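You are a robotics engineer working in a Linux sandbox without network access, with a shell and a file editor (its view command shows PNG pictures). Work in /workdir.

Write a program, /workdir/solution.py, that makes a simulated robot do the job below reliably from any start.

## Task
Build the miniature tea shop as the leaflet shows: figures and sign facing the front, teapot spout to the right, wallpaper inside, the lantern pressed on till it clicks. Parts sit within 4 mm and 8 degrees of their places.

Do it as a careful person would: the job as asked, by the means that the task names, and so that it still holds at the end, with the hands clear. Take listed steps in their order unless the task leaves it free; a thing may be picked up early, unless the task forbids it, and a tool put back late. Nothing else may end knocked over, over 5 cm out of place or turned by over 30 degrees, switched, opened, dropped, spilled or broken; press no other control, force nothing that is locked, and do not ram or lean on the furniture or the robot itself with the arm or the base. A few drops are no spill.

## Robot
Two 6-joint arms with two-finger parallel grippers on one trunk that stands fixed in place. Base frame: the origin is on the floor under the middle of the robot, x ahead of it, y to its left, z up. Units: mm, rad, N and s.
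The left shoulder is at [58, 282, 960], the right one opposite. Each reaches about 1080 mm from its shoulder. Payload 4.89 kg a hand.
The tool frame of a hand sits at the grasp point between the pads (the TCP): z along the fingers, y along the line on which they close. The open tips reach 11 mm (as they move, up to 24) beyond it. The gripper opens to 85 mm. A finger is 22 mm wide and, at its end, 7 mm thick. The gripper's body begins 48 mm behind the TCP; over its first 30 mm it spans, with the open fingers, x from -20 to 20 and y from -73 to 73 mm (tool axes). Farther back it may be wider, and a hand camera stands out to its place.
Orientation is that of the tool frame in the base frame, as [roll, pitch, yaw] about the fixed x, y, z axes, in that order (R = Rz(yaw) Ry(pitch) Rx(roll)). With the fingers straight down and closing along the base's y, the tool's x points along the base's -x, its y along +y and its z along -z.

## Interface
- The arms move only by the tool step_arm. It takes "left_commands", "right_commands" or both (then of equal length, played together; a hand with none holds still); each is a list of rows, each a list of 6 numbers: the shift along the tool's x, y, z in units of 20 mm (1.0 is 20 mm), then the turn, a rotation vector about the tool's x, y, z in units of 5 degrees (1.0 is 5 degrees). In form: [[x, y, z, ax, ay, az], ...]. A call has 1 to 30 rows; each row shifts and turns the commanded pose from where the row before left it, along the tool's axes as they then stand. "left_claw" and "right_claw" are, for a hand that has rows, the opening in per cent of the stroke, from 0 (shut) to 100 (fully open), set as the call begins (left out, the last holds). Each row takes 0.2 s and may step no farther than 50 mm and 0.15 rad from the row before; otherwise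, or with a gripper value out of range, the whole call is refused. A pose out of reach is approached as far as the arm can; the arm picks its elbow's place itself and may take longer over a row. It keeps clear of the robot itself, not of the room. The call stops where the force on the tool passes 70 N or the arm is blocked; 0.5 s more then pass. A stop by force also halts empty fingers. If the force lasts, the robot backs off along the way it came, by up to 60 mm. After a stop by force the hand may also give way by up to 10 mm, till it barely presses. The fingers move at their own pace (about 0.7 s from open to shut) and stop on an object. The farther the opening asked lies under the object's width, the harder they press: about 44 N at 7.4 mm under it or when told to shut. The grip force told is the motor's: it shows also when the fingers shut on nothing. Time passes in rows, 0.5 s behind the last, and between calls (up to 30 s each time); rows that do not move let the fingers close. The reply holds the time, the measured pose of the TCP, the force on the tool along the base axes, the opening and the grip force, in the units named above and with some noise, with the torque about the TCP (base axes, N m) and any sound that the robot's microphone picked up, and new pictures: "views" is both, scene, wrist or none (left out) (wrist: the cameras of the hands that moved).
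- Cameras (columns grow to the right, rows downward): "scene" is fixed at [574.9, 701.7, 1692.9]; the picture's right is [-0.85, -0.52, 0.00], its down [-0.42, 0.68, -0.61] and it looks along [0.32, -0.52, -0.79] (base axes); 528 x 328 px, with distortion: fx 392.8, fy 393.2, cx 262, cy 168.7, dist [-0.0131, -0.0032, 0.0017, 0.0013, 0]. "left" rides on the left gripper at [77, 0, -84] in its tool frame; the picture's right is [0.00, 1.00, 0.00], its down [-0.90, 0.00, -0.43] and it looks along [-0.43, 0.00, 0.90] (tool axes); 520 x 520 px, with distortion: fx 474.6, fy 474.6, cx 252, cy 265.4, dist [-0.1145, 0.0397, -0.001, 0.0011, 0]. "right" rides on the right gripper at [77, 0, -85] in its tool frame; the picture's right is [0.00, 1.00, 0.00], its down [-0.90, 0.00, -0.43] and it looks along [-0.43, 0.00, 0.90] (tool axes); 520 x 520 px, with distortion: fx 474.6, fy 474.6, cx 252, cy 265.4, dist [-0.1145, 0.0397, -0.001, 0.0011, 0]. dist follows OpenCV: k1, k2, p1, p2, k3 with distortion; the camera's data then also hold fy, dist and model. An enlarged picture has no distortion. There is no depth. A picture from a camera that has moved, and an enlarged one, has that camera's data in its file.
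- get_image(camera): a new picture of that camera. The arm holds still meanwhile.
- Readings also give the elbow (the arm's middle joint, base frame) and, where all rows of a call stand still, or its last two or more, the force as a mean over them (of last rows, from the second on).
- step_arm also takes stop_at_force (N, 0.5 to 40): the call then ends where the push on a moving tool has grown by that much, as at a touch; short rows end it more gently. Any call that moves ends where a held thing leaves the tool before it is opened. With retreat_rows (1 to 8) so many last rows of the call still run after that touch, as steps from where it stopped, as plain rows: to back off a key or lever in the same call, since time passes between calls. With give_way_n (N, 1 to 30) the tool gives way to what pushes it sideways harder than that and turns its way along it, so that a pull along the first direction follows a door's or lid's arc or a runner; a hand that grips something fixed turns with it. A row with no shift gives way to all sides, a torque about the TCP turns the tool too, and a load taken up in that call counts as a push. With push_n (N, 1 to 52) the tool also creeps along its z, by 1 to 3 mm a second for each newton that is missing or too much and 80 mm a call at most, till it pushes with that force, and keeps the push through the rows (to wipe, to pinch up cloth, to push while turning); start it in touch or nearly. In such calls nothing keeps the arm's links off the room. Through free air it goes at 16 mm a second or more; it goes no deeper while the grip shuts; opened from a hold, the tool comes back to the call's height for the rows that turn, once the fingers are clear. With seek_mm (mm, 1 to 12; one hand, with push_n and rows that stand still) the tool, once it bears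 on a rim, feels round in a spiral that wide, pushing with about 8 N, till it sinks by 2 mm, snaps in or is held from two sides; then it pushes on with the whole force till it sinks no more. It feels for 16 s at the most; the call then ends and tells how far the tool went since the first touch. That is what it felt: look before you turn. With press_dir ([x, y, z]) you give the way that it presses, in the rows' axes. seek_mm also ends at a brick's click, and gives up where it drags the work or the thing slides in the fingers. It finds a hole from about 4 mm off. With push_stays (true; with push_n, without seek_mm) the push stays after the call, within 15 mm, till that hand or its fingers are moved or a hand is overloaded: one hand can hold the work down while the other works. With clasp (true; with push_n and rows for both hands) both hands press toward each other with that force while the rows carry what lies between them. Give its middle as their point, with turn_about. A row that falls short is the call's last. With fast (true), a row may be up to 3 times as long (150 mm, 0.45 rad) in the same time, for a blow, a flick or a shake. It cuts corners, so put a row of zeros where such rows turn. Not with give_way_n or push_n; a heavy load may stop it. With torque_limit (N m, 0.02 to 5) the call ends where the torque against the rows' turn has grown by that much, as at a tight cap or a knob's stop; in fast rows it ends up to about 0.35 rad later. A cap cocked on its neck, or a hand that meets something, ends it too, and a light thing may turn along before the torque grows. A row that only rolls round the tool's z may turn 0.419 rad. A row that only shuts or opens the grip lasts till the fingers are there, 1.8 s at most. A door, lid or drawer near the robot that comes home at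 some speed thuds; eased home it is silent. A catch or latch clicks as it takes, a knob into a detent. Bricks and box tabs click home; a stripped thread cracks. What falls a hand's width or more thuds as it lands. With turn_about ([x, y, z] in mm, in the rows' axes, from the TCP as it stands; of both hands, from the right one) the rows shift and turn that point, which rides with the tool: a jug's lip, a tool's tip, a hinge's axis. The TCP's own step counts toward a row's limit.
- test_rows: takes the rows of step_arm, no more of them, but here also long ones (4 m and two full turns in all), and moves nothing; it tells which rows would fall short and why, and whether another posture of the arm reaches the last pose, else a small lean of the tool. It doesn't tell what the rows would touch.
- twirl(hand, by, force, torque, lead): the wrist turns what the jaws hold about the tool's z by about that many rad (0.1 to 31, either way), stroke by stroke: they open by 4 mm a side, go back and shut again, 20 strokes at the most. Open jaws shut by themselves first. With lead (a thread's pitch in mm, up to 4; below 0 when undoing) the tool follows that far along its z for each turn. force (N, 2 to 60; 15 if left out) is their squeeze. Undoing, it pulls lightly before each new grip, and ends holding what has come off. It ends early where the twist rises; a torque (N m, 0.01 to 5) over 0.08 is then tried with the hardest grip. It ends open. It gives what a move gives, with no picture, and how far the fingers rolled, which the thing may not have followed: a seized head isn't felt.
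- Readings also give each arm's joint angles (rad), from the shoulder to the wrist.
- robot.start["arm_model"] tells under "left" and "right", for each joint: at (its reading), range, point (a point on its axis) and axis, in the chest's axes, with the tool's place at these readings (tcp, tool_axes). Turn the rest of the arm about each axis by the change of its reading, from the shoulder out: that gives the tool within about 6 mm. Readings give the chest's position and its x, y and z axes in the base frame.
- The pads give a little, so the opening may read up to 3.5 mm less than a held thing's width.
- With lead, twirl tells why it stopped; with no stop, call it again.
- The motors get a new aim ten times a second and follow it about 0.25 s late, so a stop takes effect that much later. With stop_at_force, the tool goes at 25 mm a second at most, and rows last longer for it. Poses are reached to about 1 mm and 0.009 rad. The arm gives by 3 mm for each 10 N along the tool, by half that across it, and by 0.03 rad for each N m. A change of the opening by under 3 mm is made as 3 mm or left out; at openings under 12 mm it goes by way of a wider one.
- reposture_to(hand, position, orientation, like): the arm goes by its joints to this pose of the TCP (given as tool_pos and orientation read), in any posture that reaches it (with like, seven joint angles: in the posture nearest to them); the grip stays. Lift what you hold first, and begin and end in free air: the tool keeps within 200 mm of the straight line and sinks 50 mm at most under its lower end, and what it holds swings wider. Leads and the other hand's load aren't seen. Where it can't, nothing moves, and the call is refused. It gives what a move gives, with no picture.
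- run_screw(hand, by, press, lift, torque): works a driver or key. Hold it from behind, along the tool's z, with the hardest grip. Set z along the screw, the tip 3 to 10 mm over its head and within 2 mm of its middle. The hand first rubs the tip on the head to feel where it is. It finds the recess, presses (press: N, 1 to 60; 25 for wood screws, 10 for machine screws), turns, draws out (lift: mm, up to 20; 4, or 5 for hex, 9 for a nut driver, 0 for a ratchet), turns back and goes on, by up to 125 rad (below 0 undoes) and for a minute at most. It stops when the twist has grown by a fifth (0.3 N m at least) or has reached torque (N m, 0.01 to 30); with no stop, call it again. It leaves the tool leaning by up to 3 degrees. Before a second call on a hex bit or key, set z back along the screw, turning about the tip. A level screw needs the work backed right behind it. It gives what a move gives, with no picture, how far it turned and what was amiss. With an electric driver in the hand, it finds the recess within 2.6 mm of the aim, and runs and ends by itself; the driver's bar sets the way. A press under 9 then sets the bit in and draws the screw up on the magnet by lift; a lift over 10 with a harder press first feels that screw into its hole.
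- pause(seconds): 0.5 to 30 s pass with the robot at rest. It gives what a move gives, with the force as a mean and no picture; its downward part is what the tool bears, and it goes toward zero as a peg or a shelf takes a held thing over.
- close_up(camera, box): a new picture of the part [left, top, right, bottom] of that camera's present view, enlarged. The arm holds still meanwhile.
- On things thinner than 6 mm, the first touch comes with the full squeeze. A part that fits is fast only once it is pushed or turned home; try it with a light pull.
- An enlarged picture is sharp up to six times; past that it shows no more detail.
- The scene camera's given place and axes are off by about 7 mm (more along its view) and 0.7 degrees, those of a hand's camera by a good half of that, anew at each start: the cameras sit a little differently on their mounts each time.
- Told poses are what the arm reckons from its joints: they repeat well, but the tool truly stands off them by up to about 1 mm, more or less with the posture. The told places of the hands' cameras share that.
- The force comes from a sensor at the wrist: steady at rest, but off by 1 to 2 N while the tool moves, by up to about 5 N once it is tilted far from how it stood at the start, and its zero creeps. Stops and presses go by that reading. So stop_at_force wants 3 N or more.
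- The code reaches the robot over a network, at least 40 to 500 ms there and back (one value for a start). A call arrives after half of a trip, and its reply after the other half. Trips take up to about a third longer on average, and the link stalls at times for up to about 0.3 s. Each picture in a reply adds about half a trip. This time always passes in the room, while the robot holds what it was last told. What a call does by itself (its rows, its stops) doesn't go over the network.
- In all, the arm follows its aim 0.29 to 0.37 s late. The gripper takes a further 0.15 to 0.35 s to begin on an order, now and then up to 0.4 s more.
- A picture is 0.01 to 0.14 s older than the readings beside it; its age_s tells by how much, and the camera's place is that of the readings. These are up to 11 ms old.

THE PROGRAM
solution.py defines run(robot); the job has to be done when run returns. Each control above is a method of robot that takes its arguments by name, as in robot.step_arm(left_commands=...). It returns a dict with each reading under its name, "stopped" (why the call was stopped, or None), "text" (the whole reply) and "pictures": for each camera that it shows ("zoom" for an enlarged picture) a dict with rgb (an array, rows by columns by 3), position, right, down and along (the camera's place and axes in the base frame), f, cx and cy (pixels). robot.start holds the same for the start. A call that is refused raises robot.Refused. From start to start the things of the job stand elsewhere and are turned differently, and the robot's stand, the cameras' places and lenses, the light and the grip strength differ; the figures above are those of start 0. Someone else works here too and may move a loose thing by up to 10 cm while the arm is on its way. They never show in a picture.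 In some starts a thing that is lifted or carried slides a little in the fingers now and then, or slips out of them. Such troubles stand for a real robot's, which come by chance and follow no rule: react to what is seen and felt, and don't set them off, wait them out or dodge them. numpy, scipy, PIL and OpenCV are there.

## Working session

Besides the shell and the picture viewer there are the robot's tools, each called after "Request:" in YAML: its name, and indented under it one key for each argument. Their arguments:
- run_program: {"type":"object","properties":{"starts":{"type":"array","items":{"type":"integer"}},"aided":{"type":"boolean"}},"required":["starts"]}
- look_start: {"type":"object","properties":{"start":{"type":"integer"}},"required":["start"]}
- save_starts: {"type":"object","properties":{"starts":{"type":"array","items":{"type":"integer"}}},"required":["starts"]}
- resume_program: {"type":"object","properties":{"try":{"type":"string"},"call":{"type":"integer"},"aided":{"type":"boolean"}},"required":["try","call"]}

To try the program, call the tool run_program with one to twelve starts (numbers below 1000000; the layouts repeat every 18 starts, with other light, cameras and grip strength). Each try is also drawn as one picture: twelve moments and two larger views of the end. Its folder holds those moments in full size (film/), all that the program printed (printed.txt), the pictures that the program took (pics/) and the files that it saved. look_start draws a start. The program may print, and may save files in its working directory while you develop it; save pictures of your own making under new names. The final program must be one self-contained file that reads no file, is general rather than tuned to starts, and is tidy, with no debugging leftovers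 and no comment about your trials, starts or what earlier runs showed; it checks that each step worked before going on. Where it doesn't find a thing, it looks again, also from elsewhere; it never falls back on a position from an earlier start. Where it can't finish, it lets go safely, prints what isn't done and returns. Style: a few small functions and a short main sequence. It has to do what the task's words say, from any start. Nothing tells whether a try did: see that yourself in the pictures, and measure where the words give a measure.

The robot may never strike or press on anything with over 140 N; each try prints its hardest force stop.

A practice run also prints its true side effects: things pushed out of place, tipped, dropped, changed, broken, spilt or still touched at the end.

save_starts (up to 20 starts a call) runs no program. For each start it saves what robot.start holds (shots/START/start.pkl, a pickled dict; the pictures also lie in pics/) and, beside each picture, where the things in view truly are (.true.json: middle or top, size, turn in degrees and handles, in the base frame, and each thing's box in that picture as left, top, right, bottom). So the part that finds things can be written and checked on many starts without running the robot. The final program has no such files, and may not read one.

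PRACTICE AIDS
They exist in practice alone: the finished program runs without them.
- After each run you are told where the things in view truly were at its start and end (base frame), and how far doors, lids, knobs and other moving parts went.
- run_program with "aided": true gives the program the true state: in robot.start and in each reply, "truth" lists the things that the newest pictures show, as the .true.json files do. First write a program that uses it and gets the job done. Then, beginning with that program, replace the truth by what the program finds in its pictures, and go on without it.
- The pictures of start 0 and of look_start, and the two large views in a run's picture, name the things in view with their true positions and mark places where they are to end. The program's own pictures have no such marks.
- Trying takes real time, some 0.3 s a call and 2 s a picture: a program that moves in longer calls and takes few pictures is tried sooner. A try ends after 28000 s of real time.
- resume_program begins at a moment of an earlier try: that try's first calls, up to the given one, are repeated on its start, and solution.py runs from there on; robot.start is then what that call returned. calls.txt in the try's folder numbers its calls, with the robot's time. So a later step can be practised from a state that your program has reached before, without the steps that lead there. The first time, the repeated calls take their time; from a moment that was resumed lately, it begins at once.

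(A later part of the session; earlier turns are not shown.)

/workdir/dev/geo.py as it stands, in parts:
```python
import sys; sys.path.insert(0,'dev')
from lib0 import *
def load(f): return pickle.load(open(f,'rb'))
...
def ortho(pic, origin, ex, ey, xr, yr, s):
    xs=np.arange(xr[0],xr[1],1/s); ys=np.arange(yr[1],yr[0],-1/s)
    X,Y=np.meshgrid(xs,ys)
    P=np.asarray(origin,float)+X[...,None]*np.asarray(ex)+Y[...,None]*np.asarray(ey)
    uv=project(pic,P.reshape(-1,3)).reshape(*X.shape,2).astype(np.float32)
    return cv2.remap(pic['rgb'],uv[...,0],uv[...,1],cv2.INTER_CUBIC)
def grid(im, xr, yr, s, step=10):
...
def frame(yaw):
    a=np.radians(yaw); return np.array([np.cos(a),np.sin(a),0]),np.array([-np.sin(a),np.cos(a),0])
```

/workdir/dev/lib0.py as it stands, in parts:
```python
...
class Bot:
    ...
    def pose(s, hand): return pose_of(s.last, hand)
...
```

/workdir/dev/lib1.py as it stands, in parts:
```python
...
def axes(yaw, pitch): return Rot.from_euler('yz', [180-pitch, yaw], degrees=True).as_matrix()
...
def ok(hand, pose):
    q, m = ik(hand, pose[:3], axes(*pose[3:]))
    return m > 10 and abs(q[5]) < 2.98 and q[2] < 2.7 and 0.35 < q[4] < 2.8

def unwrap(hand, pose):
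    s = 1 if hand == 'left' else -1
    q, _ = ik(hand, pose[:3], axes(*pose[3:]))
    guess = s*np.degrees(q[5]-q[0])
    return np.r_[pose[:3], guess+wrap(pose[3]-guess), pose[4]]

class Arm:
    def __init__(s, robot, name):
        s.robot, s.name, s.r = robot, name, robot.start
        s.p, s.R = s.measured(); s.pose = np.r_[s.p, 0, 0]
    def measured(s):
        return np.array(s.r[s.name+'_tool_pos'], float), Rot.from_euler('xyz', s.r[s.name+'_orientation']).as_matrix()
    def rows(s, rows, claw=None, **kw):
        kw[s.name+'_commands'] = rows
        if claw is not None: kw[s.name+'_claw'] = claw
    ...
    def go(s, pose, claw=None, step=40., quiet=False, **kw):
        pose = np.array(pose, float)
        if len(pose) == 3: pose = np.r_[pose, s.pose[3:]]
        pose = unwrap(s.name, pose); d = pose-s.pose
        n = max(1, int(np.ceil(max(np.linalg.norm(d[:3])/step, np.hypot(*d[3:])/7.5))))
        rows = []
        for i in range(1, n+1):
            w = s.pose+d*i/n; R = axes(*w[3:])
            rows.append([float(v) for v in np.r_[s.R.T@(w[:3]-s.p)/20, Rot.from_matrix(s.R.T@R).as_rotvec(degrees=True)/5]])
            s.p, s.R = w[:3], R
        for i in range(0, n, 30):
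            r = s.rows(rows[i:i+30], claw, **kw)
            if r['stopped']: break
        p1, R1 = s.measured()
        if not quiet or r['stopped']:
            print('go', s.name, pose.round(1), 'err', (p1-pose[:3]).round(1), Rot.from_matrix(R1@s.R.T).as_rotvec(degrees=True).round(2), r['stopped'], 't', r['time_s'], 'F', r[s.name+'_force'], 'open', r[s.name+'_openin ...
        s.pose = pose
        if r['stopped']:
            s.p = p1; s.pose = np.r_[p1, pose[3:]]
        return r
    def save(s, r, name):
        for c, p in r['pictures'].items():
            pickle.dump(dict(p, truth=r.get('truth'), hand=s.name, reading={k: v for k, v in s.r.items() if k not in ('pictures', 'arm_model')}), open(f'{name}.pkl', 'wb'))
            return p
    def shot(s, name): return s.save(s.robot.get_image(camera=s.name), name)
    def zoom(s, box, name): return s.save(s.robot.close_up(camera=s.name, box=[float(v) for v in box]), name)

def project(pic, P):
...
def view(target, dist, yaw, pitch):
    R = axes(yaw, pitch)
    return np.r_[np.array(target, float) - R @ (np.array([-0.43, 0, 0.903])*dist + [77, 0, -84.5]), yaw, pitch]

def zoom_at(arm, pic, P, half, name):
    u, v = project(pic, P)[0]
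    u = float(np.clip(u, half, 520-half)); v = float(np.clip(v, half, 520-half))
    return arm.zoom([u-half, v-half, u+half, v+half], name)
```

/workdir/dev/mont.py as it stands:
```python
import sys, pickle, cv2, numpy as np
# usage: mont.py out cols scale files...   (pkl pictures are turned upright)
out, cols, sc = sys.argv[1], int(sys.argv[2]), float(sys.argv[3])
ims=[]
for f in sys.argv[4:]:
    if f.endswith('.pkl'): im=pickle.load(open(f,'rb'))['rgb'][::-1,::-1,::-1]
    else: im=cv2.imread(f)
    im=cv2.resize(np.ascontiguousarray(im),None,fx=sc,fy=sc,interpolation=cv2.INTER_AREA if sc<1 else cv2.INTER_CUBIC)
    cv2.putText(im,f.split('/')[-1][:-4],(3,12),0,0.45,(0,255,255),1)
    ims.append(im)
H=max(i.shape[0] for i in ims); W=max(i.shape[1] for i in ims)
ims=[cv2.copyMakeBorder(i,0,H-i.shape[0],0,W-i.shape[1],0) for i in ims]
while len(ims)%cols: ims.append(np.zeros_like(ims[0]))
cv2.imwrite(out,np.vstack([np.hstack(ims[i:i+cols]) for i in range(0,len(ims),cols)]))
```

Request:
run_program:
  starts: [18,19,20]
  aided: true

```text
start 18: the program ran to its end; ended at 41 s after 24 calls; force stops 0; side effects: none; picture: runs/009_start18/film.png
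truly, at the start (base frame, mm): miniature shop floor middle [908.0, 104.0, 755.0], turned -88.0 degrees; miniature dresser middle [1075.0, -378.0, 776.0], turned -174.0 degrees; miniature counter middle [1048.0, -241.0, 760.0], turned 111.0 degrees; miniature tea urn middle [807.0, -168.0, 767.0], turned 126.0 degrees; miniature teapot middle [817.0, -86.0, 753.0], turned -88.0 degrees; miniature cake middle [880.0, -304.0, 749.0], turned 0.0 degrees; miniature table middle [961.0, -322.0, 758.0], turned 159.0 degrees; miniature stool middle [697.0, 80.0, 753.0], turned 8.0 degrees; miniature stool middle [749.0, -43.0, 753.0], turned 151.0 degrees; miniature plant pot middle [760.0, -108.0, 760.0], turned -93.0 degrees; miniature bush middle [970.0, -137.0, 762.0], turned -139.0 degrees; miniature lamp post middle [780.0, -332.0, 777.0], turned -126.0 degrees; small cat figure middle [692.0, -22.0, 769.0], turned -93.0 degrees; small frog figure middle [722.0, -167.0, 768.0], turned 19.0 degrees; small rabbit figure middle [676.0, -278.0, 775.0], turned -70.0 degrees; long miniature wall middle [1005.0, 434.0, 813.0], turned -103.0 degrees
truly, at the end (base frame, mm): miniature shop floor middle [908.0, 104.0, 755.0], turned -88.0 degrees; miniature dresser middle [1075.0, -378.0, 776.0], turned -174.0 degrees; miniature counter middle [1048.0, -241.0, 760.0], turned 111.0 degrees; miniature tea urn middle [807.0, -168.0, 767.0], turned 126.0 degrees; miniature teapot middle [817.0, -86.0, 753.0], turned -88.0 degrees; miniature cake middle [880.0, -304.0, 749.0], turned 0.0 degrees; miniature table middle [961.0, -322.0, 758.0], turned 159.0 degrees; miniature stool middle [697.0, 80.0, 753.0], turned 8.0 degrees; miniature stool middle [749.0, -43.0, 753.0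], turned 151.0 degrees; miniature plant pot middle [760.0, -108.0, 760.0], turned -93.0 degrees; miniature bush middle [970.0, -137.0, 762.0], turned -139.0 degrees; miniature lamp post middle [780.0, -332.0, 777.0], turned -126.0 degrees; small cat figure middle [692.0, -22.0, 769.0], turned -93.0 degrees; small frog figure middle [722.0, -167.0, 768.0], turned 19.0 degrees; small rabbit figure middle [676.0, -278.0, 775.0], turned -70.0 degrees; long miniature wall middle [1005.0, 434.0, 813.0], turned -103.0 degrees
go right [ 811.8 -419.7 1130.9  160.   -25. ] err [ 0.4 -0.3 -0.1] [-0.01 -0.1   0.13] None t 10.1 F [0.5, -0.3, -1.3] open 85.3
go right [ 810.1 -172.6 1130.9  185.   -25. ] err [-0.2  2.3  0.8] [ 0.31 -0.19 -0.85] None t 13.2 F [0.4, -1.0, -0.4] open 85.3
go right [877.2  98.6 992.9 190.  -25. ] err [0.1 0.  0.3] [ 0.1  -0.08 -0.11] None t 16.7 F [0.1, -1.2, -0.6] open 85.3
go right [822.7  54.8 928.6  30.   15. ] err [48.6 38.9 58. ] [-46.64 -10.42 138.71] None t 19.0 F [0.3, 0.1, -0.5] open 85.3
go right [ 863.9 -150.  1091.6   -0.    35. ] err [   5.8  246.  -102.7] [-82.87   2.93 154.37] None t 20.9 F [0.5, -0.1, -0.3] open 85.3
go left [ 811.8  469.7 1130.9 -160.   -25. ] err [ 0.3  0.7 -0. ] [ 0.   -0.1  -0.02] None t 28.8 F [-0.6, 0.0, -0.1] open 85.3
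go left [ 810.1  132.6 1130.9 -185.   -25. ] err [ 0.8 84.   0.4] [0.19 0.13 6.29] None t 32.0 F [-0.2, 1.0, 0.4] open 85.3
go left [818.8 145.6 928.6 -25.   15. ] err [ -7.4  72.1 191.7] [  49.4    -6.77 -138.56] None t 34.1 F [0.1, -0.9, 0.5] open 85.3
go left [908.  202.5 928.6 -90.   15. ] err [-96.6  15.1 191.7] [ 31.25 -26.51 -77.19] None t 36.0 F [0.0, -0.9, 0.5] open 85.3
go left [ 726.5  434.  1016.4    0.    25. ] err [180.6 -14.6 314.9] [ 31.34 -26.27 -76.98] None t 40.2 F [0.1, -0.3, 0.0] open 85.3

start 19: the program ran to its end; ended at 47 s after 26 calls; force stops 0; side effects: none; picture: runs/009_start19/film.png
truly, at the start (base frame, mm): miniature shop floor middle [864.0, -40.0, 755.0], turned -87.0 degrees; miniature dresser middle [978.0, -270.0, 776.0], turned -6.0 degrees; miniature counter middle [789.0, -408.0, 760.0], turned 88.0 degrees; miniature tea urn middle [669.0, -155.0, 767.0], turned 8.0 degrees; miniature teapot middle [830.0, -254.0, 753.0], turned -104.0 degrees; miniature cake middle [730.0, -289.0, 749.0], turned -94.0 degrees; miniature table middle [985.0, -381.0, 758.0], turned 101.0 degrees; miniature stool middle [903.0, -330.0, 753.0], turned -38.0 degrees; miniature stool middle [883.0, -530.0, 753.0], turned -144.0 degrees; miniature plant pot middle [765.0, -228.0, 760.0], turned 98.0 degrees; miniature bush middle [717.0, 52.0, 762.0], turned 6.0 degrees; miniature lamp post middle [914.0, -221.0, 777.0], turned 27.0 degrees; small cat figure middle [664.0, -228.0, 769.0], turned -72.0 degrees; small frog figure middle [668.0, -296.0, 768.0], turned -100.0 degrees; small rabbit figure middle [673.0, -411.0, 775.0], turned -68.0 degrees; long miniature wall middle [1029.0, 269.0, 813.0], turned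 -86.0 degrees
truly, at the end (base frame, mm): miniature shop floor middle [864.0, -40.0, 755.0], turned -87.0 degrees; miniature dresser middle [978.0, -270.0, 776.0], turned -6.0 degrees; miniature counter middle [789.0, -408.0, 760.0], turned 88.0 degrees; miniature tea urn middle [669.0, -155.0, 767.0], turned 8.0 degrees; miniature teapot middle [830.0, -254.0, 753.0], turned -104.0 degrees; miniature cake middle [730.0, -289.0, 749.0], turned -94.0 degrees; miniature table middle [985.0, -381.0, 758.0], turned 101.0 degrees; miniature stool middle [903.0, -330.0, 753.0], turned -38.0 degrees; miniature stool middle [883.0, -530.0, 753.0], turned -144.0 degrees; miniature plant pot middle [765.0, -228.0, 760.0], turned 98.0 degrees; miniature bush middle [717.0, 52.0, 762.0], turned 6.0 degrees; miniature lamp post middle [914.0, -221.0, 777.0], turned 27.0 degrees; small cat figure middle [664.0, -228.0, 769.0], turned -72.0 degrees; small frog figure middle [668.0, -296.0, 768.0], turned -100.0 degrees; small rabbit figure middle [673.0, -411.0, 775.0], turned -68.0 degrees; long miniature wall middle [1029.0, 269.0, 813.0], turned -86.0 degrees
go right [ 811.8 -419.7 1130.9  160.   -25. ] err [-0.1  0.5  0.3] [-0.09  0.3  -0.03] None t 8.7 F [0.0, -0.7, -0.4] open 85.1
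go right [ 810.1 -172.6 1130.9  185.   -25. ] err [0.5 2.6 0.6] [ 0.09 -0.03 -0.84] None t 11.1 F [0.3, -0.7, -0.4] open 85.1
go right [778.7 -89.2 928.6  30.   15. ] err [0.5 0.1 1.1] [ 0.08  0.03 -0.09] None t 16.3 F [0.1, -0.2, 0.2] open 85.1
go right [ 864.  -138.5  928.6   90.    15. ] err [0.1 0.3 0.6] [ 0.01  0.02 -0.06] None t 18.9 F [0.2, -0.1, -0.5] open 85.1
go right [ 863.9 -150.  1091.6   -0.    35. ] err [ 0.5 -0.5  0.6] [ 0.31  0.22 -0.16] None t 22.4 F [0.0, -0.4, -1.4] open 85.1
go left [ 811.8  469.7 1130.9 -160.   -25. ] err [-0.5  0.1 -0. ] [-0.08  0.3   0.24] None t 30.5 F [0.0, 1.6, 0.1] open 85.1
go left [ 810.1  132.6 1130.9 -185.   -25. ] err [ 0.1 -0.1  0.3] [ 0.27 -0.23  0.15] None t 33.1 F [0.7, 1.4, -0.2] open 85.1
go left [ 833.2  -34.6  992.9 -190.   -25. ] err [-0.1  0.1 -0.7] [ 0.07 -0.05 -0.16] None t 35.4 F [0.5, 1.8, 0.6] open 85.1
go left [774.8   1.6 928.6 -25.   15. ] err [0.2 0.7 0.6] [-0.05 -0.05 -0.02] None t 40.8 F [0.9, 0.1, 0.0] open 85.1
go left [864.   58.5 928.6 -90.   15. ] err [-0.8  0.   0.2] [-0.18  0.09 -0.01] None t 43.4 F [0.3, -0.1, 0.7] open 85.1
go left [ 750.5  269.  1016.4    0.    25. ] err [ 0.2  0.5 -0.2] [-0.19  0.08 -0.05] None t 46.9 F [0.7, 1.5, -0.4] open 85.1

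start 20: the program ran to its end; ended at 52 s after 26 calls; force stops 0; side effects: none; picture: runs/009_start20/film.png
truly, at the start (base frame, mm): miniature shop floor middle [820.0, 47.0, 755.0], turned -30.0 degrees; miniature dresser middle [664.0, -407.0, 776.0], turned 6.0 degrees; miniature counter middle [995.0, -298.0, 760.0], turned 78.0 degrees; miniature tea urn middle [903.0, -366.0, 767.0], turned 113.0 degrees; miniature teapot middle [926.0, -166.0, 753.0], turned -65.0 degrees; miniature cake middle [827.0, -453.0, 749.0], turned -62.0 degrees; miniature table middle [857.0, -157.0, 758.0], turned -60.0 degrees; miniature stool middle [818.0, -312.0, 753.0], turned -89.0 degrees; miniature stool middle [836.0, -239.0, 753.0], turned -71.0 degrees; miniature plant pot middle [756.0, -203.0, 760.0], turned -114.0 degrees; miniature bush middle [919.0, -296.0, 762.0], turned 67.0 degrees; miniature lamp post middle [758.0, -421.0, 777.0], turned 115.0 degrees; small cat figure middle [658.0, -149.0, 769.0], turned 58.0 degrees; small frog figure middle [674.0, -264.0, 768.0], turned -92.0 degrees; small rabbit figure middle [676.0, -345.0, 775.0], turned -133.0 degrees; long miniature wall middle [984.0, 417.0, 813.0], turned -80.0 degrees
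truly, at the end (base frame, mm): miniature shop floor middle [820.0, 47.0, 755.0], turned -30.0 degrees; miniature dresser middle [664.0, -407.0, 776.0], turned 6.0 degrees; miniature counter middle [995.0, -298.0, 760.0], turned 78.0 degrees; miniature tea urn middle [903.0, -366.0, 767.0], turned 113.0 degrees; miniature teapot middle [926.0, -166.0, 753.0], turned -65.0 degrees; miniature cake middle [827.0, -453.0, 749.0], turned -62.0 degrees; miniature table middle [857.0, -157.0, 758.0], turned -60.0 degrees; miniature stool middle [818.0, -312.0, 753.0], turned -89.0 degrees; miniature stool middle [836.0, -239.0, 753.0], turned -71.0 degrees; miniature plant pot middle [756.0, -203.0, 760.0], turned -114.0 degrees; miniature bush middle [919.0, -296.0, 762.0], turned 67.0 degrees; miniature lamp post middle [758.0, -421.0, 777.0], turned 115.0 degrees; small cat figure middle [658.0, -149.0, 769.0], turned 58.0 degrees; small frog figure middle [674.0, -264.0, 768.0], turned -92.0 degrees; small rabbit figure middle [676.0, -345.0, 775.0], turned -133.0 degrees; long miniature wall middle [984.0, 417.0, 813.0], turned -80.0 degrees
go right [ 811.8 -419.7 1130.9  160.   -25. ] err [0.1 0.3 0.3] [-0.05  0.1  -0.03] None t 8.9 F [-0.3, -0.3, -0.1] open 85.3
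go right [ 810.1 -172.6 1130.9  185.   -25. ] err [-0.8  1.6  0.4] [ 0.19 -0.08 -1.07] None t 11.6 F [0.2, -0.4, -0.4] open 85.3
go right [789.2  41.6 992.9 190.  -25. ] err [-0.1  0.6  0.9] [ 0.07  0.09 -0.28] None t 14.2 F [-0.1, -0.5, -0.2] open 85.3
go right [734.7  -2.2 928.6  30.   15. ] err [-0.4  0.7  0.6] [ 0.11 -0.02 -0.09] None t 19.9 F [0.4, 0.3, -0.2] open 85.3
go right [820.  -51.5 928.6  90.   15. ] err [0.  0.8 0.2] [ 0.01 -0.09  0.14] None t 22.9 F [0.7, 0.1, -0.2] open 85.3
go right [ 863.9 -150.  1091.6   -0.    35. ] err [0.3 0.1 0.2] [ 0.07 -0.07  0.08] None t 26.7 F [0.0, -0.6, -0.5] open 85.3
go left [ 811.8  469.7 1130.9 -160.   -25. ] err [ 0.3  0.4 -0. ] [0.05 0.1  0.03] None t 35.8 F [0.5, 0.0, -0.2] open 85.3
go left [ 810.1  132.6 1130.9 -185.   -25. ] err [ 1.  -0.   0.4] [ 0.07 -0.1   0.11] None t 38.9 F [0.7, -0.6, 0.1] open 85.3
go left [730.8  88.6 928.6 -25.   15. ] err [ 0.6 -0.2  1.4] [-0.21  0.02  0.1 ] None t 44.5 F [0.9, -0.2, 0.5] open 85.3
go left [820.  145.5 928.6 -90.   15. ] err [-0.4 -0.2  0.8] [-0.13  0.09  0.1 ] None t 47.6 F [0.0, -0.4, 0.0] open 85.3
go left [ 705.5  417.  1016.4   -0.    25. ] err [-0.2  0.1  0.3] [-0.29 -0.04 -0.04] None t 51.5 F [0.2, -0.6, -0.3] open 85.3
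```

```bash
cd /workdir; python3 dev/mont.py tmp/a.png 4 0.75 runs/009_start19/{s0,s1,s3,s2}.pkl runs/009_start20/{s0,s1,s3,s2}.pkl runs/009_start19/{leaf,rack}.pkl runs/009_start20/{leaf,rack}.pkl; python3 -c "
import pickle
p=pickle.load(open('runs/009_start19/s2.pkl','rb')); print(type(p['truth'])); print([ (t['name'],t['size']) for t in p['truth']])"
```

```text
<class 'list'>
[('miniature shop floor', [280.0, 190.0, 31.0]), ('miniature dresser', [52.0, 24.0, 73.0]), ('miniature counter', [116.0, 32.0, 40.0]), ('miniature tea urn', [30.0, 30.0, 54.0]), ('miniature teapot', [41.0, 24.0, 26.0]), ('miniature cake', [26.0, 26.0, 18.0]), ('miniature table', [44.0, 43.0, 36.0]), ('miniature stool', [26.0, 26.0, 27.0]), ('miniature stool', [26.0, 26.0, 27.0]), ('miniature plant pot', [32.0, 32.0, 41.0]), ('miniature bush', [34.0, 34.0, 44.0]), ('miniature lamp post', [28.0, 28.0, 75.0]), ('small cat figure', [36.0, 36.0, 59.0]), ('small frog figure', [36.0, 36.0, 56.0]), ('small rabbit figure', [36.0, 36.0, 70.0]), ('long miniature wall', [260.0, 8.0, 126.0])]
```

View /workdir/tmp/a.png

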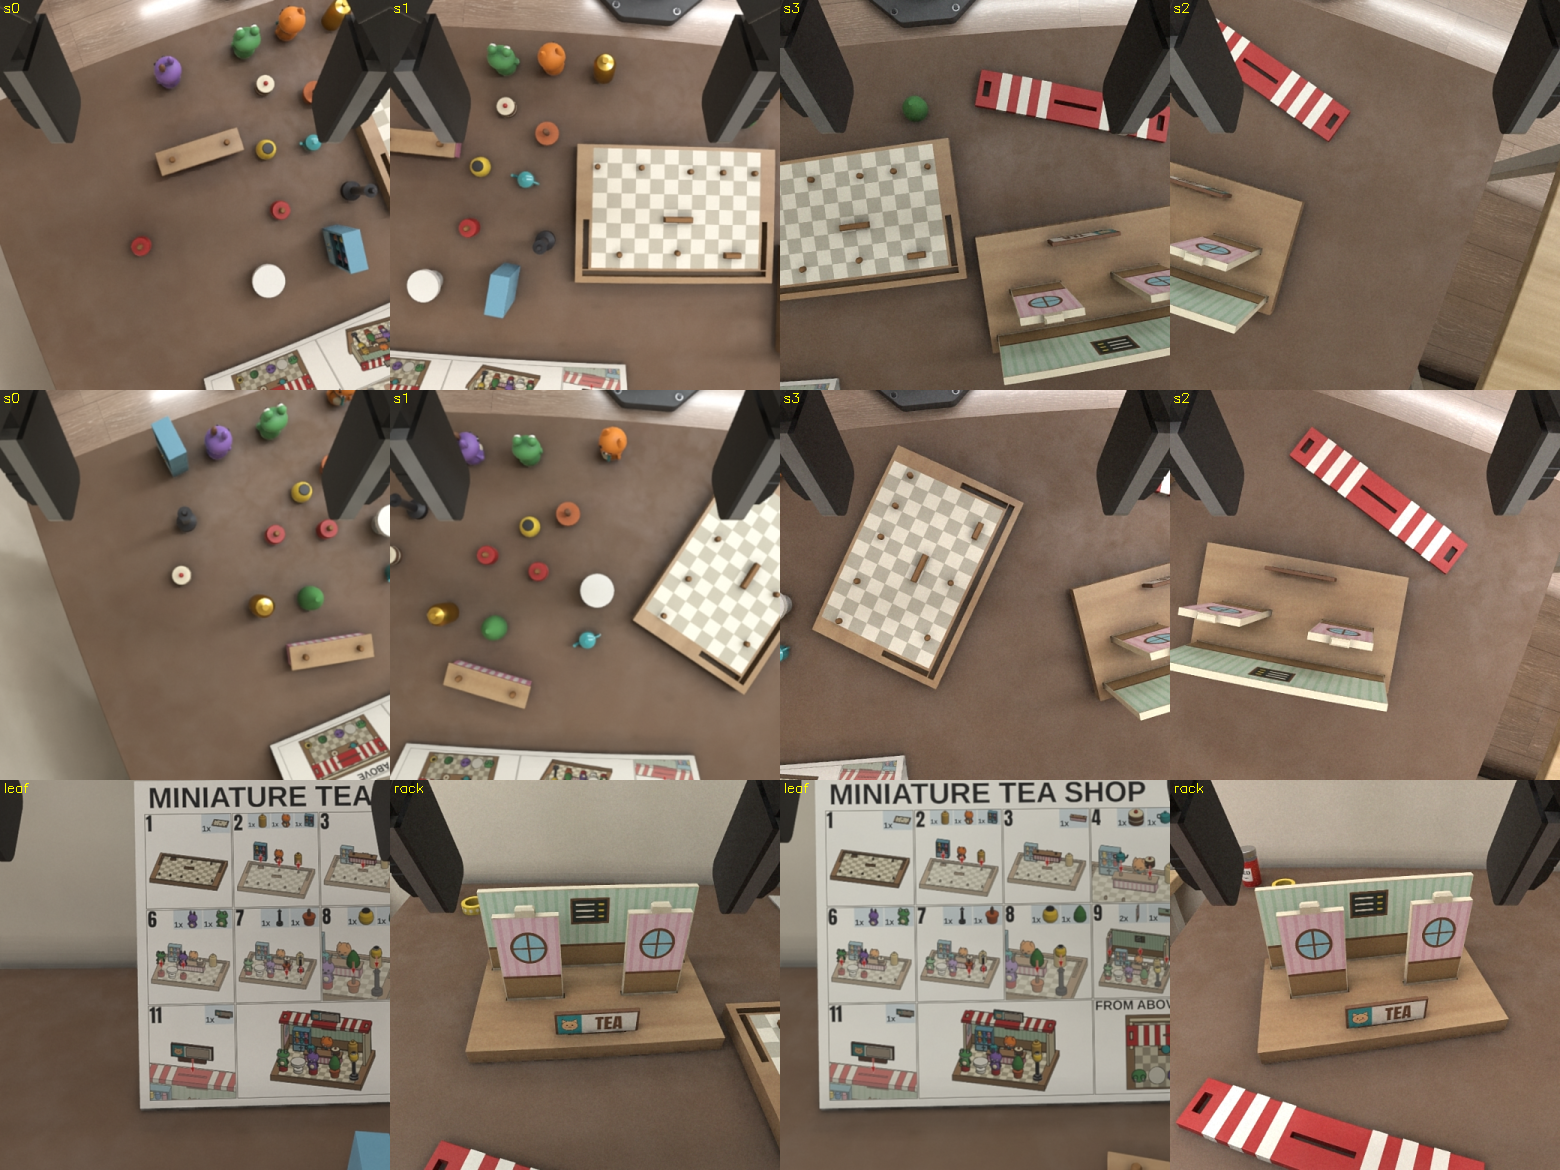

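```bash
cd /workdir; python3 - <<'EOF'
s=open('dev/lib1.py').read()
s=s.replace("class Arm:", '''def line(a, b, step):
    d = b-a; n = max(1, int(np.ceil(max(np.linalg.norm(d[:3])/step, np.hypot(*d[3:])/7.5))))
    return [a+d*i/n for i in range(1, n+1)]

def route(hand, a, b, step):
    base = np.array([60, 420 if hand == 'left' else -420])
    for k in (0, 50, 100, 160, 230):
        via = [np.r_[p[:2]-(p[:2]-base)*k/np.linalg.norm(p[:2]-base), max(a[2], b[2]), p[3:]] for p in (a, b)] if k else []
        pts = [a]+via+[b]
        path = [w for p, q in zip(pts, pts[1:]) for w in line(p, q, step)]
        if all(ok(hand, w) for w in path): return path
    print('NO ROUTE', hand, a, b); return []

class Arm:''')
s=s.replace("""        pose = unwrap(s.name, pose); d = pose-s.pose
        n = max(1, int(np.ceil(max(np.linalg.norm(d[:3])/step, np.hypot(*d[3:])/7.5))))
        rows = []
        for i in range(1, n+1):
            w = s.pose+d*i/n; R = axes(*w[3:])
""","""        pose = unwrap(s.name, pose); path = route(s.name, s.pose, pose, step); n = len(path)
        if not n: return
        rows = []
        for w in path:
            R = axes(*w[3:])
""")
s=s.replace("if not quiet or r['stopped']:","if not quiet or r['stopped'] or np.linalg.norm(p1-pose[:3]) > 3:\n            if np.linalg.norm(p1-pose[:3]) > 3 and not r['stopped']: print(r['text'][-400:])")
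open('dev/lib1.py','w').write(s)
EOF
cat > dev/e1.py <<'EOF'

def run(robot):
    L, R = Arm(robot, 'left'), Arm(robot, 'right')
    R.go([450, -700, 1100, 0, 0], quiet=True)
    F = [889, -6, 762]
    for i, (d, yaw, pitch) in enumerate([(300, -190, -25), (280, -25, 15), (280, -90, 15), (280, 20, 25)]):
        L.go(view(F, d, yaw, pitch), quiet=True); p = L.shot(f'fl{i}')
        if i == 0:
            for j, c in enumerate([(-80, 50), (80, 50), (-70, -40), (70, -40)]):
                zoom_at(L, p, [889+c[1], -6-c[0], 762], 130, f'fl0_{j}')
    T = {'dresser':[830,-489,776],'counter':[739,-524,760],'urn':[674,-129,767],'teapot':[877,-269,753],'cake':[980,-302,749],'table':[733,26,758],
         'stool':[904,-213,753],'pot':[755,-209,760],'bush':[666,-38,762],'post':[892,-344,777],'cat':[801,-305,769],'frog':[680,-306,768],'rabbit':[665,-374,775],'lantern':[808,-378,755]}
    L.go([480, 0, 950, -10, 62], quiet=True)
    for i, (y, yaw) in enumerate([(-20, -10), (-180, -20), (-250, -30), (-330, -30)]):
        L.go(view([430, y, 785], 0, yaw, 62), quiet=True); p = L.shot(f'v{i}')
        for n, P in T.items():
            u, w = project(p, P)[0]
            if 40 < u < 480 and np.hypot(P[0]-430, P[1]-y) < 600:
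                zoom_at(L, p, P, max(44, 474*(70 if n == 'counter' else 45)/np.hypot(P[0]-430, P[1]-y)), f'v{i}_{n}')
    L.go([480, 0, 950, -10, 62], quiet=True)
    for i, (t, d, yaw, pitch) in enumerate([([945, 312, 810], 400, -1, 55), ([900, 312, 770], 420, -160, -25), ([752, 417, 745], 330, -160, -25), ([945, 312, 810], 450, -75, 40)]):
        L.go(view(t, d, yaw, pitch), quiet=True); p = L.shot(f'r{i}')
        for j, box in enumerate([[0,110,260,370],[260,110,520,370]]): L.zoom(box, f'r{i}_{j}')
EOF
cat dev/lib1.py dev/e1.py > solution.py
```

```text
(no output)
```

Request:
run_program:
  starts: [9]
  aided: true

```text
start 9: the program ran to its end; ended at 77 s after 67 calls; force stops 0; side effects: none; picture: runs/010_start9/film.png
truly, at the start (base frame, mm): miniature shop floor middle [889.0, -6.0, 755.0], turned -91.0 degrees; miniature dresser middle [830.0, -489.0, 776.0], turned 76.0 degrees; miniature counter middle [739.0, -524.0, 760.0], turned -79.0 degrees; miniature tea urn middle [674.0, -129.0, 767.0], turned 170.0 degrees; miniature teapot middle [877.0, -269.0, 753.0], turned -81.0 degrees; miniature cake middle [980.0, -302.0, 749.0], turned -17.0 degrees; miniature table middle [733.0, 26.0, 758.0], turned 125.0 degrees; miniature stool middle [904.0, -213.0, 753.0], turned 67.0 degrees; miniature stool middle [743.0, -411.0, 753.0], turned -160.0 degrees; miniature plant pot middle [755.0, -209.0, 760.0], turned -87.0 degrees; miniature bush middle [666.0, -38.0, 762.0], turned -20.0 degrees; miniature lamp post middle [892.0, -344.0, 777.0], turned -158.0 degrees; small cat figure middle [801.0, -305.0, 769.0], turned -79.0 degrees; small frog figure middle [680.0, -306.0, 768.0], turned -79.0 degrees; small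 rabbit figure middle [665.0, -374.0, 775.0], turned -80.0 degrees; long miniature wall middle [1003.0, 312.0, 813.0], turned -91.0 degrees
truly, at the end (base frame, mm): miniature shop floor middle [889.0, -6.0, 755.0], turned -91.0 degrees; miniature dresser middle [830.0, -489.0, 776.0], turned 76.0 degrees; miniature counter middle [739.0, -524.0, 760.0], turned -79.0 degrees; miniature tea urn middle [674.0, -129.0, 767.0], turned 170.0 degrees; miniature teapot middle [877.0, -269.0, 753.0], turned -81.0 degrees; miniature cake middle [980.0, -302.0, 749.0], turned -17.0 degrees; miniature table middle [733.0, 26.0, 758.0], turned 125.0 degrees; miniature stool middle [904.0, -213.0, 753.0], turned 67.0 degrees; miniature stool middle [743.0, -411.0, 753.0], turned -160.0 degrees; miniature plant pot middle [755.0, -209.0, 760.0], turned -87.0 degrees; miniature bush middle [666.0, -38.0, 762.0], turned -20.0 degrees; miniature lamp post middle [892.0, -344.0, 777.0], turned -158.0 degrees; small cat figure middle [801.0, -305.0, 769.0], turned -79.0 degrees; small frog figure middle [680.0, -306.0, 768.0], turned -79.0 degrees; small rabbit figure middle [665.0, -374.0, 775.0], turned -80.0 degrees; long miniature wall middle [1003.0, 312.0, 813.0], turned -91.0 degrees
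```

```bash
cd /workdir; sed -i 's/from lib0 import/from lib1 import/' dev/geo.py; cat >> dev/geo.py <<'EOF'
from scipy.optimize import least_squares
def fixed(pic, c):
    """picture with camera corrected by c = shift(3) in camera axes, rotvec(3)"""
    A=np.c_[pic['right'],pic['down'],pic['along']]
    B=A@Rot.from_rotvec(c[3:6]).as_matrix()
    return dict(pic,position=pic['position']+A@c[:3],right=B[:,0],down=B[:,1],along=B[:,2])
def corners(pic, F, cell=(236/12,164/8), cy=-8, z=762, reach=7):
    ex,ey=frame(F[2]); s=3
    g=ortho(pic,[F[0],F[1],z],ex,ey,(-130,130),(-100,90),s).astype(np.float32).mean(2)
    n=6*s; t=np.sign(np.arange(-n,n+1)); T=np.outer(t,t).astype(np.float32); T=cv2.GaussianBlur(T,(0,0),1.5)
    C=cv2.matchTemplate(g,T,cv2.TM_CCOEFF_NORMED)
    ij=[];uv=[]
    for i in range(-5,6):
        for j in range(-3,4):
            u=int(round((i*cell[0]+130)*s))-n; v=int(round((90-(j*cell[1]+cy))*s))-n; r=reach*s
            if v-r<0 or u-r<0: continue
            w=C[v-r:v+r+1,u-r:u+r+1]*(-1)**(i+j)*SG
            a,b=np.unravel_index(w.argmax(),w.shape)
            if w[a,b]<.9 or not(0<a<w.shape[0]-1 and 0<b<w.shape[1]-1): continue
            da=.5*(w[a-1,b]-w[a+1,b])/(w[a-1,b]-2*w[a,b]+w[a+1,b]); db=.5*(w[a,b-1]-w[a,b+1])/(w[a,b-1]-2*w[a,b]+w[a,b+1])
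            X=(u-r+b+db+n)/s-130; Y=90-(v-r+a+da+n)/s
            ij.append((i,j)); uv.append(project(pic,np.array([F[0],F[1],z])+X*ex+Y*ey)[0])
    return np.array(ij),np.array(uv)
SG=1
EOF
python3 - <<'EOF'
import sys; sys.path.insert(0,'dev')
import geo
from geo import *
pics=[load(f'runs/010_start9/{n}.pkl') for n in 'fl0 fl1 fl2 fl3 fl0_0 fl0_1 fl0_2 fl0_3'.split()]+[load(f'runs/005_start9/v{i}.pkl') for i in (0,1)]
for sg in (1,-1):
    geo.SG=sg
    obs=[corners(p,[889,-6,-91]) for p in pics]; print(sg,[len(o[0]) for o in obs])
    if len(obs[0][0])>20: break
def res(x,sep=False):
    ex,ey=frame(x[8]); out=[]
    for p,(ij,uv) in zip(pics,obs):
        P=np.array([x[6],x[7],x[9]])+ij[:,:1]*x[10]*ex+(ij[:,1:]*x[11]-8)*ey
        out.append((project(fixed(p,x[:6]),P)-uv)*474/p['f'])
    return out if sep else np.concatenate(out).ravel()
r=least_squares(res,[0,0,0,0,0,0,889,-6,-91,762,19.7,20.5],x_scale='jac',loss='soft_l1',f_scale=.5)
print(r.x.round(4),np.degrees(r.x[3:6]))
for e in res(r.x,True): print(e.mean(0).round(2),e.std(0).round(2))
np.save('tmp/cal9.npy',r.x)
EOF
```

```text
1 [0, 0, 0, 0, 0, 0, 0, 0, 0, 0]
-1 [64, 66, 65, 66, 23, 19, 27, 30, 66, 67]
[ 2.344000e-01  1.470000e-02  5.256500e+00 -8.200000e-03  1.600000e-03
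 -3.500000e-03  8.883713e+02 -5.832100e+00 -9.100410e+01  7.620272e+02
  1.970130e+01  2.052610e+01] [-0.46780058  0.09198175 -0.2026311 ]
[-0.03  0.25] [0.15 0.11]
[-0.28 -0.27] [0.18 0.09]
[0.43 0.18] [0.13 0.18]
[ 0.21 -0.05] [0.19 0.12]
[-0.16 -0.11] [0.12 0.11]
[-0.16 -0.09] [0.12 0.04]
[-0.15 -0.16] [0.14 0.1 ]
[-0.11 -0.17] [0.16 0.15]
[ 0.08 -0.01] [0.15 0.1 ]
[-0.13  0.13] [0.18 0.14]
```

```bash
cd /workdir; python3 - <<'EOF'
import sys; sys.path.insert(0,'dev')
from geo import *
x=np.load('tmp/cal9.npy'); ex,ey=frame(x[8]); O=np.array([x[6],x[7],762])
pics=[fixed(load(f'runs/010_start9/{n}.pkl'),x) for n in 'fl0_0 fl0_1 fl0_2 fl0_3'.split()]
def prof(p,a,b,z=0,w=2):
    a=np.array(a,float);b=np.array(b,float);L=np.linalg.norm(b-a);d=(b-a)/L
    e1=d[0]*ex+d[1]*ey; e2=np.cross([0,0,1],e1)
    g=ortho(p,O+a[0]*ex+a[1]*ey+[0,0,z],e1,e2,(0,L),(-w,w),10).astype(float).mean(2).mean(0)
    from scipy.ndimage import gaussian_filter1d as G
    from scipy.signal import find_peaks
    dg=G(g,2,order=1); pk,_=find_peaks(abs(dg),height=1.0)
    k=int(abs(d[1])>.5)
    return [(round(float(a[k]+d[k]*i/10),1),int(dg[i]*10)) for i in pk]
print('left edge x',prof(pics[0],(-150,35),(-110,35)))
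print('right edge x',prof(pics[1],(110,35),(150,35)))
print('back y',prof(pics[0],(-50,68),(-50,105)), prof(pics[1],(50,68),(50,105)))
print('front y',prof(pics[2],(-50,-105),(-50,-80)), prof(pics[3],(30,-105),(30,-80)))
print('left slot y',prof(pics[0],(-125,0),(-125,100),w=1),prof(pics[1],(125,0),(125,100),w=1))
print('back slot x',prof(pics[0],(-145,82),(-110,82),w=1),prof(pics[1],(110,82),(145,82),w=1))
ims=[]
for k,c in [(0,(-78,52)),(0,(0,50)),(1,(80,52)),(1,(0,6)),(2,(-108,-60)),(2,(-62,-60)),(2,(-16,-60)),(3,(52,-64)),(3,(112,-64))]:
    xr=(c[0]-22,c[0]+22) if c in[(-78,52),(0,6)] else (c[0]-9,c[0]+9); yr=(c[1]-9,c[1]+9)
    row=[]
    for z in (0,9):
        im=ortho(pics[k],O+[0,0,z],ex,ey,xr,yr,8)[...,::-1].copy(); h,w=im.shape[:2]
        if w<200: cv2.circle(im,(w//2,h//2),32 if z==0 else 20,(255,255,0),1)
        else: 
            a=12 if c[0] else 20; cv2.rectangle(im,(w//2-a*8,h//2-32),(w//2+a*8,h//2+32),(255,255,0),1)
        row.append(im[:144])
    ims.append(np.vstack(row))
cv2.imwrite('tmp/a.png',np.hstack(ims))
EOF
```

```text
left edge x [(-140.1, 122), (-130.3, -148), (-124.3, 21), (-121.8, 154), (-121.2, -12), (-118.1, 115)]
right edge x [(118.2, -52), (121.9, -115), (124.5, -25), (130.3, 103), (140.1, -115)]
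back y [(74.1, -138), (77.8, -86), (82.5, -35), (86.3, 119), (95.1, -100)] [(74.2, -77), (77.8, -83), (82.5, -34), (86.3, 117), (95.1, -96)]
front y [(-95.2, 97), (-90.2, 43)] [(-95.1, 104), (-90.2, 36)]
left slot y [(7.0, 11), (7.7, -182), (76.4, 112), (77.9, -138), (84.5, 19), (86.3, 134), (87.0, -10), (95.1, -89)] [(7.0, 11), (7.7, -141), (73.6, 10), (76.4, 110), (77.8, -109), (82.6, -12), (86.3, 105), (95.1, -86)]
back slot x [(-140.0, 77), (-131.1, 10), (-130.4, -128), (-124.4, 22)] [(124.7, -13), (130.4, 91), (140.1, -94)]
```

View /workdir/tmp/a.png

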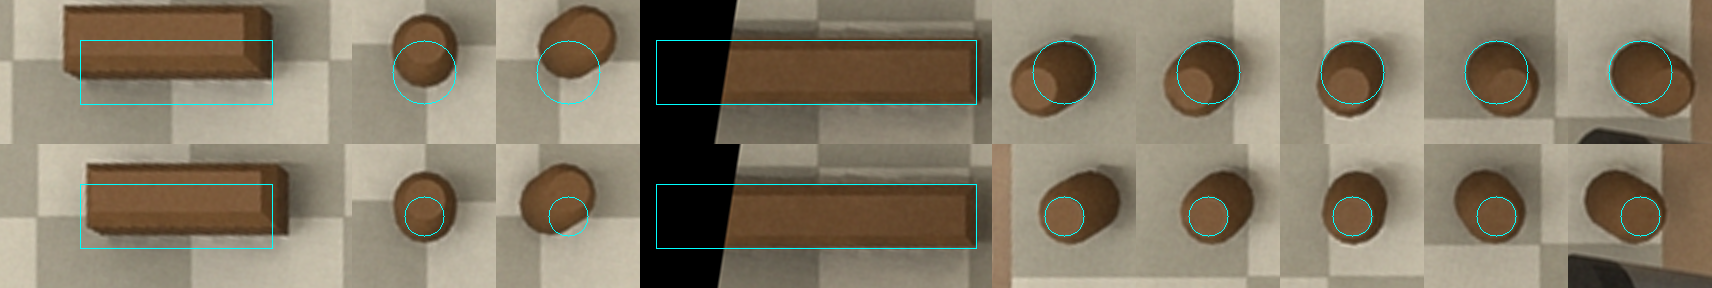

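```bash
cd /workdir
ls runs/010_start9/v*.pkl | xargs -n1 basename | tr '\n' ' '; cat > dev/side.py <<'EOF'
import sys; sys.path.insert(0,'dev')
from geo import *
x=np.load('tmp/cal9.npy')
T = {'dresser':[830,-489,776],'counter':[739,-524,760],'urn':[674,-129,767],'teapot':[877,-269,753],'cake':[980,-302,749],'table':[733,26,758],
         'stool':[904,-213,753],'pot':[755,-209,760],'bush':[666,-38,762],'post':[892,-344,777],'cat':[801,-305,769],'frog':[680,-306,768],'rabbit':[665,-374,775],'lantern':[808,-378,755]}
ims=[]
H=int(sys.argv[1]); s=int(sys.argv[2])
for f in sys.argv[3:]:
    p=fixed(load(f'runs/010_start9/{f}.pkl'),x); P=np.array(T[f.split('_')[1]],float); P[2]=740
    d=P-p['position']; d[2]=0; d/=np.linalg.norm(d); e=np.cross(d,[0,0,1])
    im=ortho(p,P,e,[0,0,1],(-26,26),(-3,H),s)
    im=grid(cv2.convertScaleAbs(im,alpha=1.5),(-26,26),(-3,H),s,5); cv2.putText(im,f,(30,40),0,.5,(0,255,255)); ims.append(im)
n=4
while len(ims)%n: ims.append(ims[0]*0)
cv2.imwrite('tmp/a.png',np.vstack([np.hstack(ims[i:i+n]) for i in range(0,len(ims),n)]))
EOF
python3 dev/mont.py tmp/b.png 4 0.7 runs/010_start9/v{0,1,2,3}.pkl
```

```text
v0.pkl v0_bush.pkl v0_pot.pkl v0_stool.pkl v0_table.pkl v0_teapot.pkl v0_urn.pkl v1.pkl v1_cake.pkl v1_cat.pkl v1_dresser.pkl v1_frog.pkl v1_lantern.pkl v1_post.pkl v1_pot.pkl v1_rabbit.pkl v1_stool.pkl v1_teapot.pkl v2.pkl v2_cake.pkl v2_cat.pkl v2_counter.pkl v2_dresser.pkl v2_frog.pkl v2_lantern.pkl v2_post.pkl v2_rabbit.pkl v3.pkl v3_counter.pkl v3_dresser.pkl v3_lantern.pkl v3_rabbit.pkl 
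```

View /workdir/tmp/b.png

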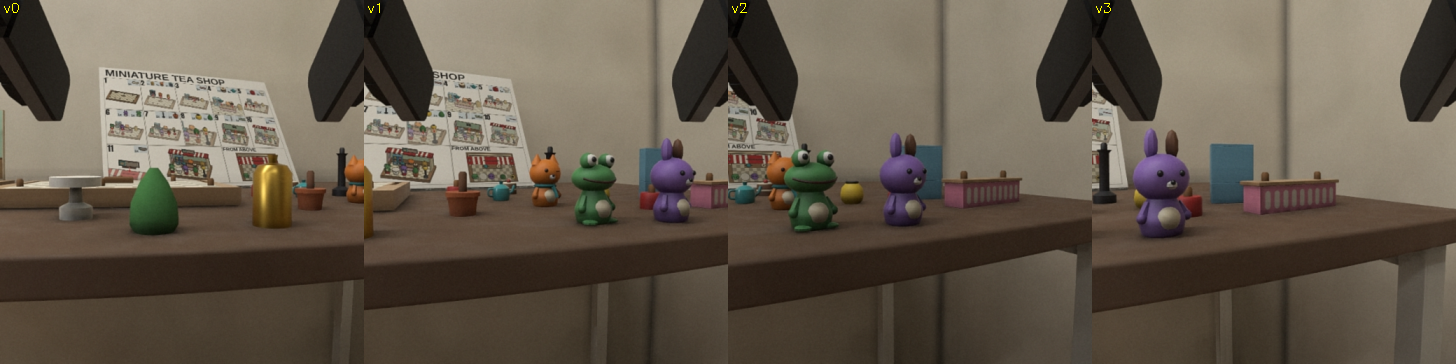

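```bash
cd /workdir; sed -i "s/'stool':\[904,-213,753\]/'stool':[743,-411,753]/" dev/side.py; sed -i "s/p=fixed(load(f'runs\/010_start9\/{f}.pkl'),x); P=np.array(T\[f.split('_')\[1\]\],float)/f,_,nm=f.partition(':'); p=fixed(load(f'runs\/010_start9\/{f}.pkl'),x); P=np.array(T[nm or f.split('_')[1]],float)/" dev/side.py; python3 dev/side.py 78 8 v0_urn v2_frog v3_rabbit v1_cat v0_table v0_bush v1_pot v3:post; cp tmp/a.png tmp/b.png;  python3 dev/side.py 36 8 v1_teapot v2_lantern v3_dresser:stool v1_cake
```

```text
(no output)
```

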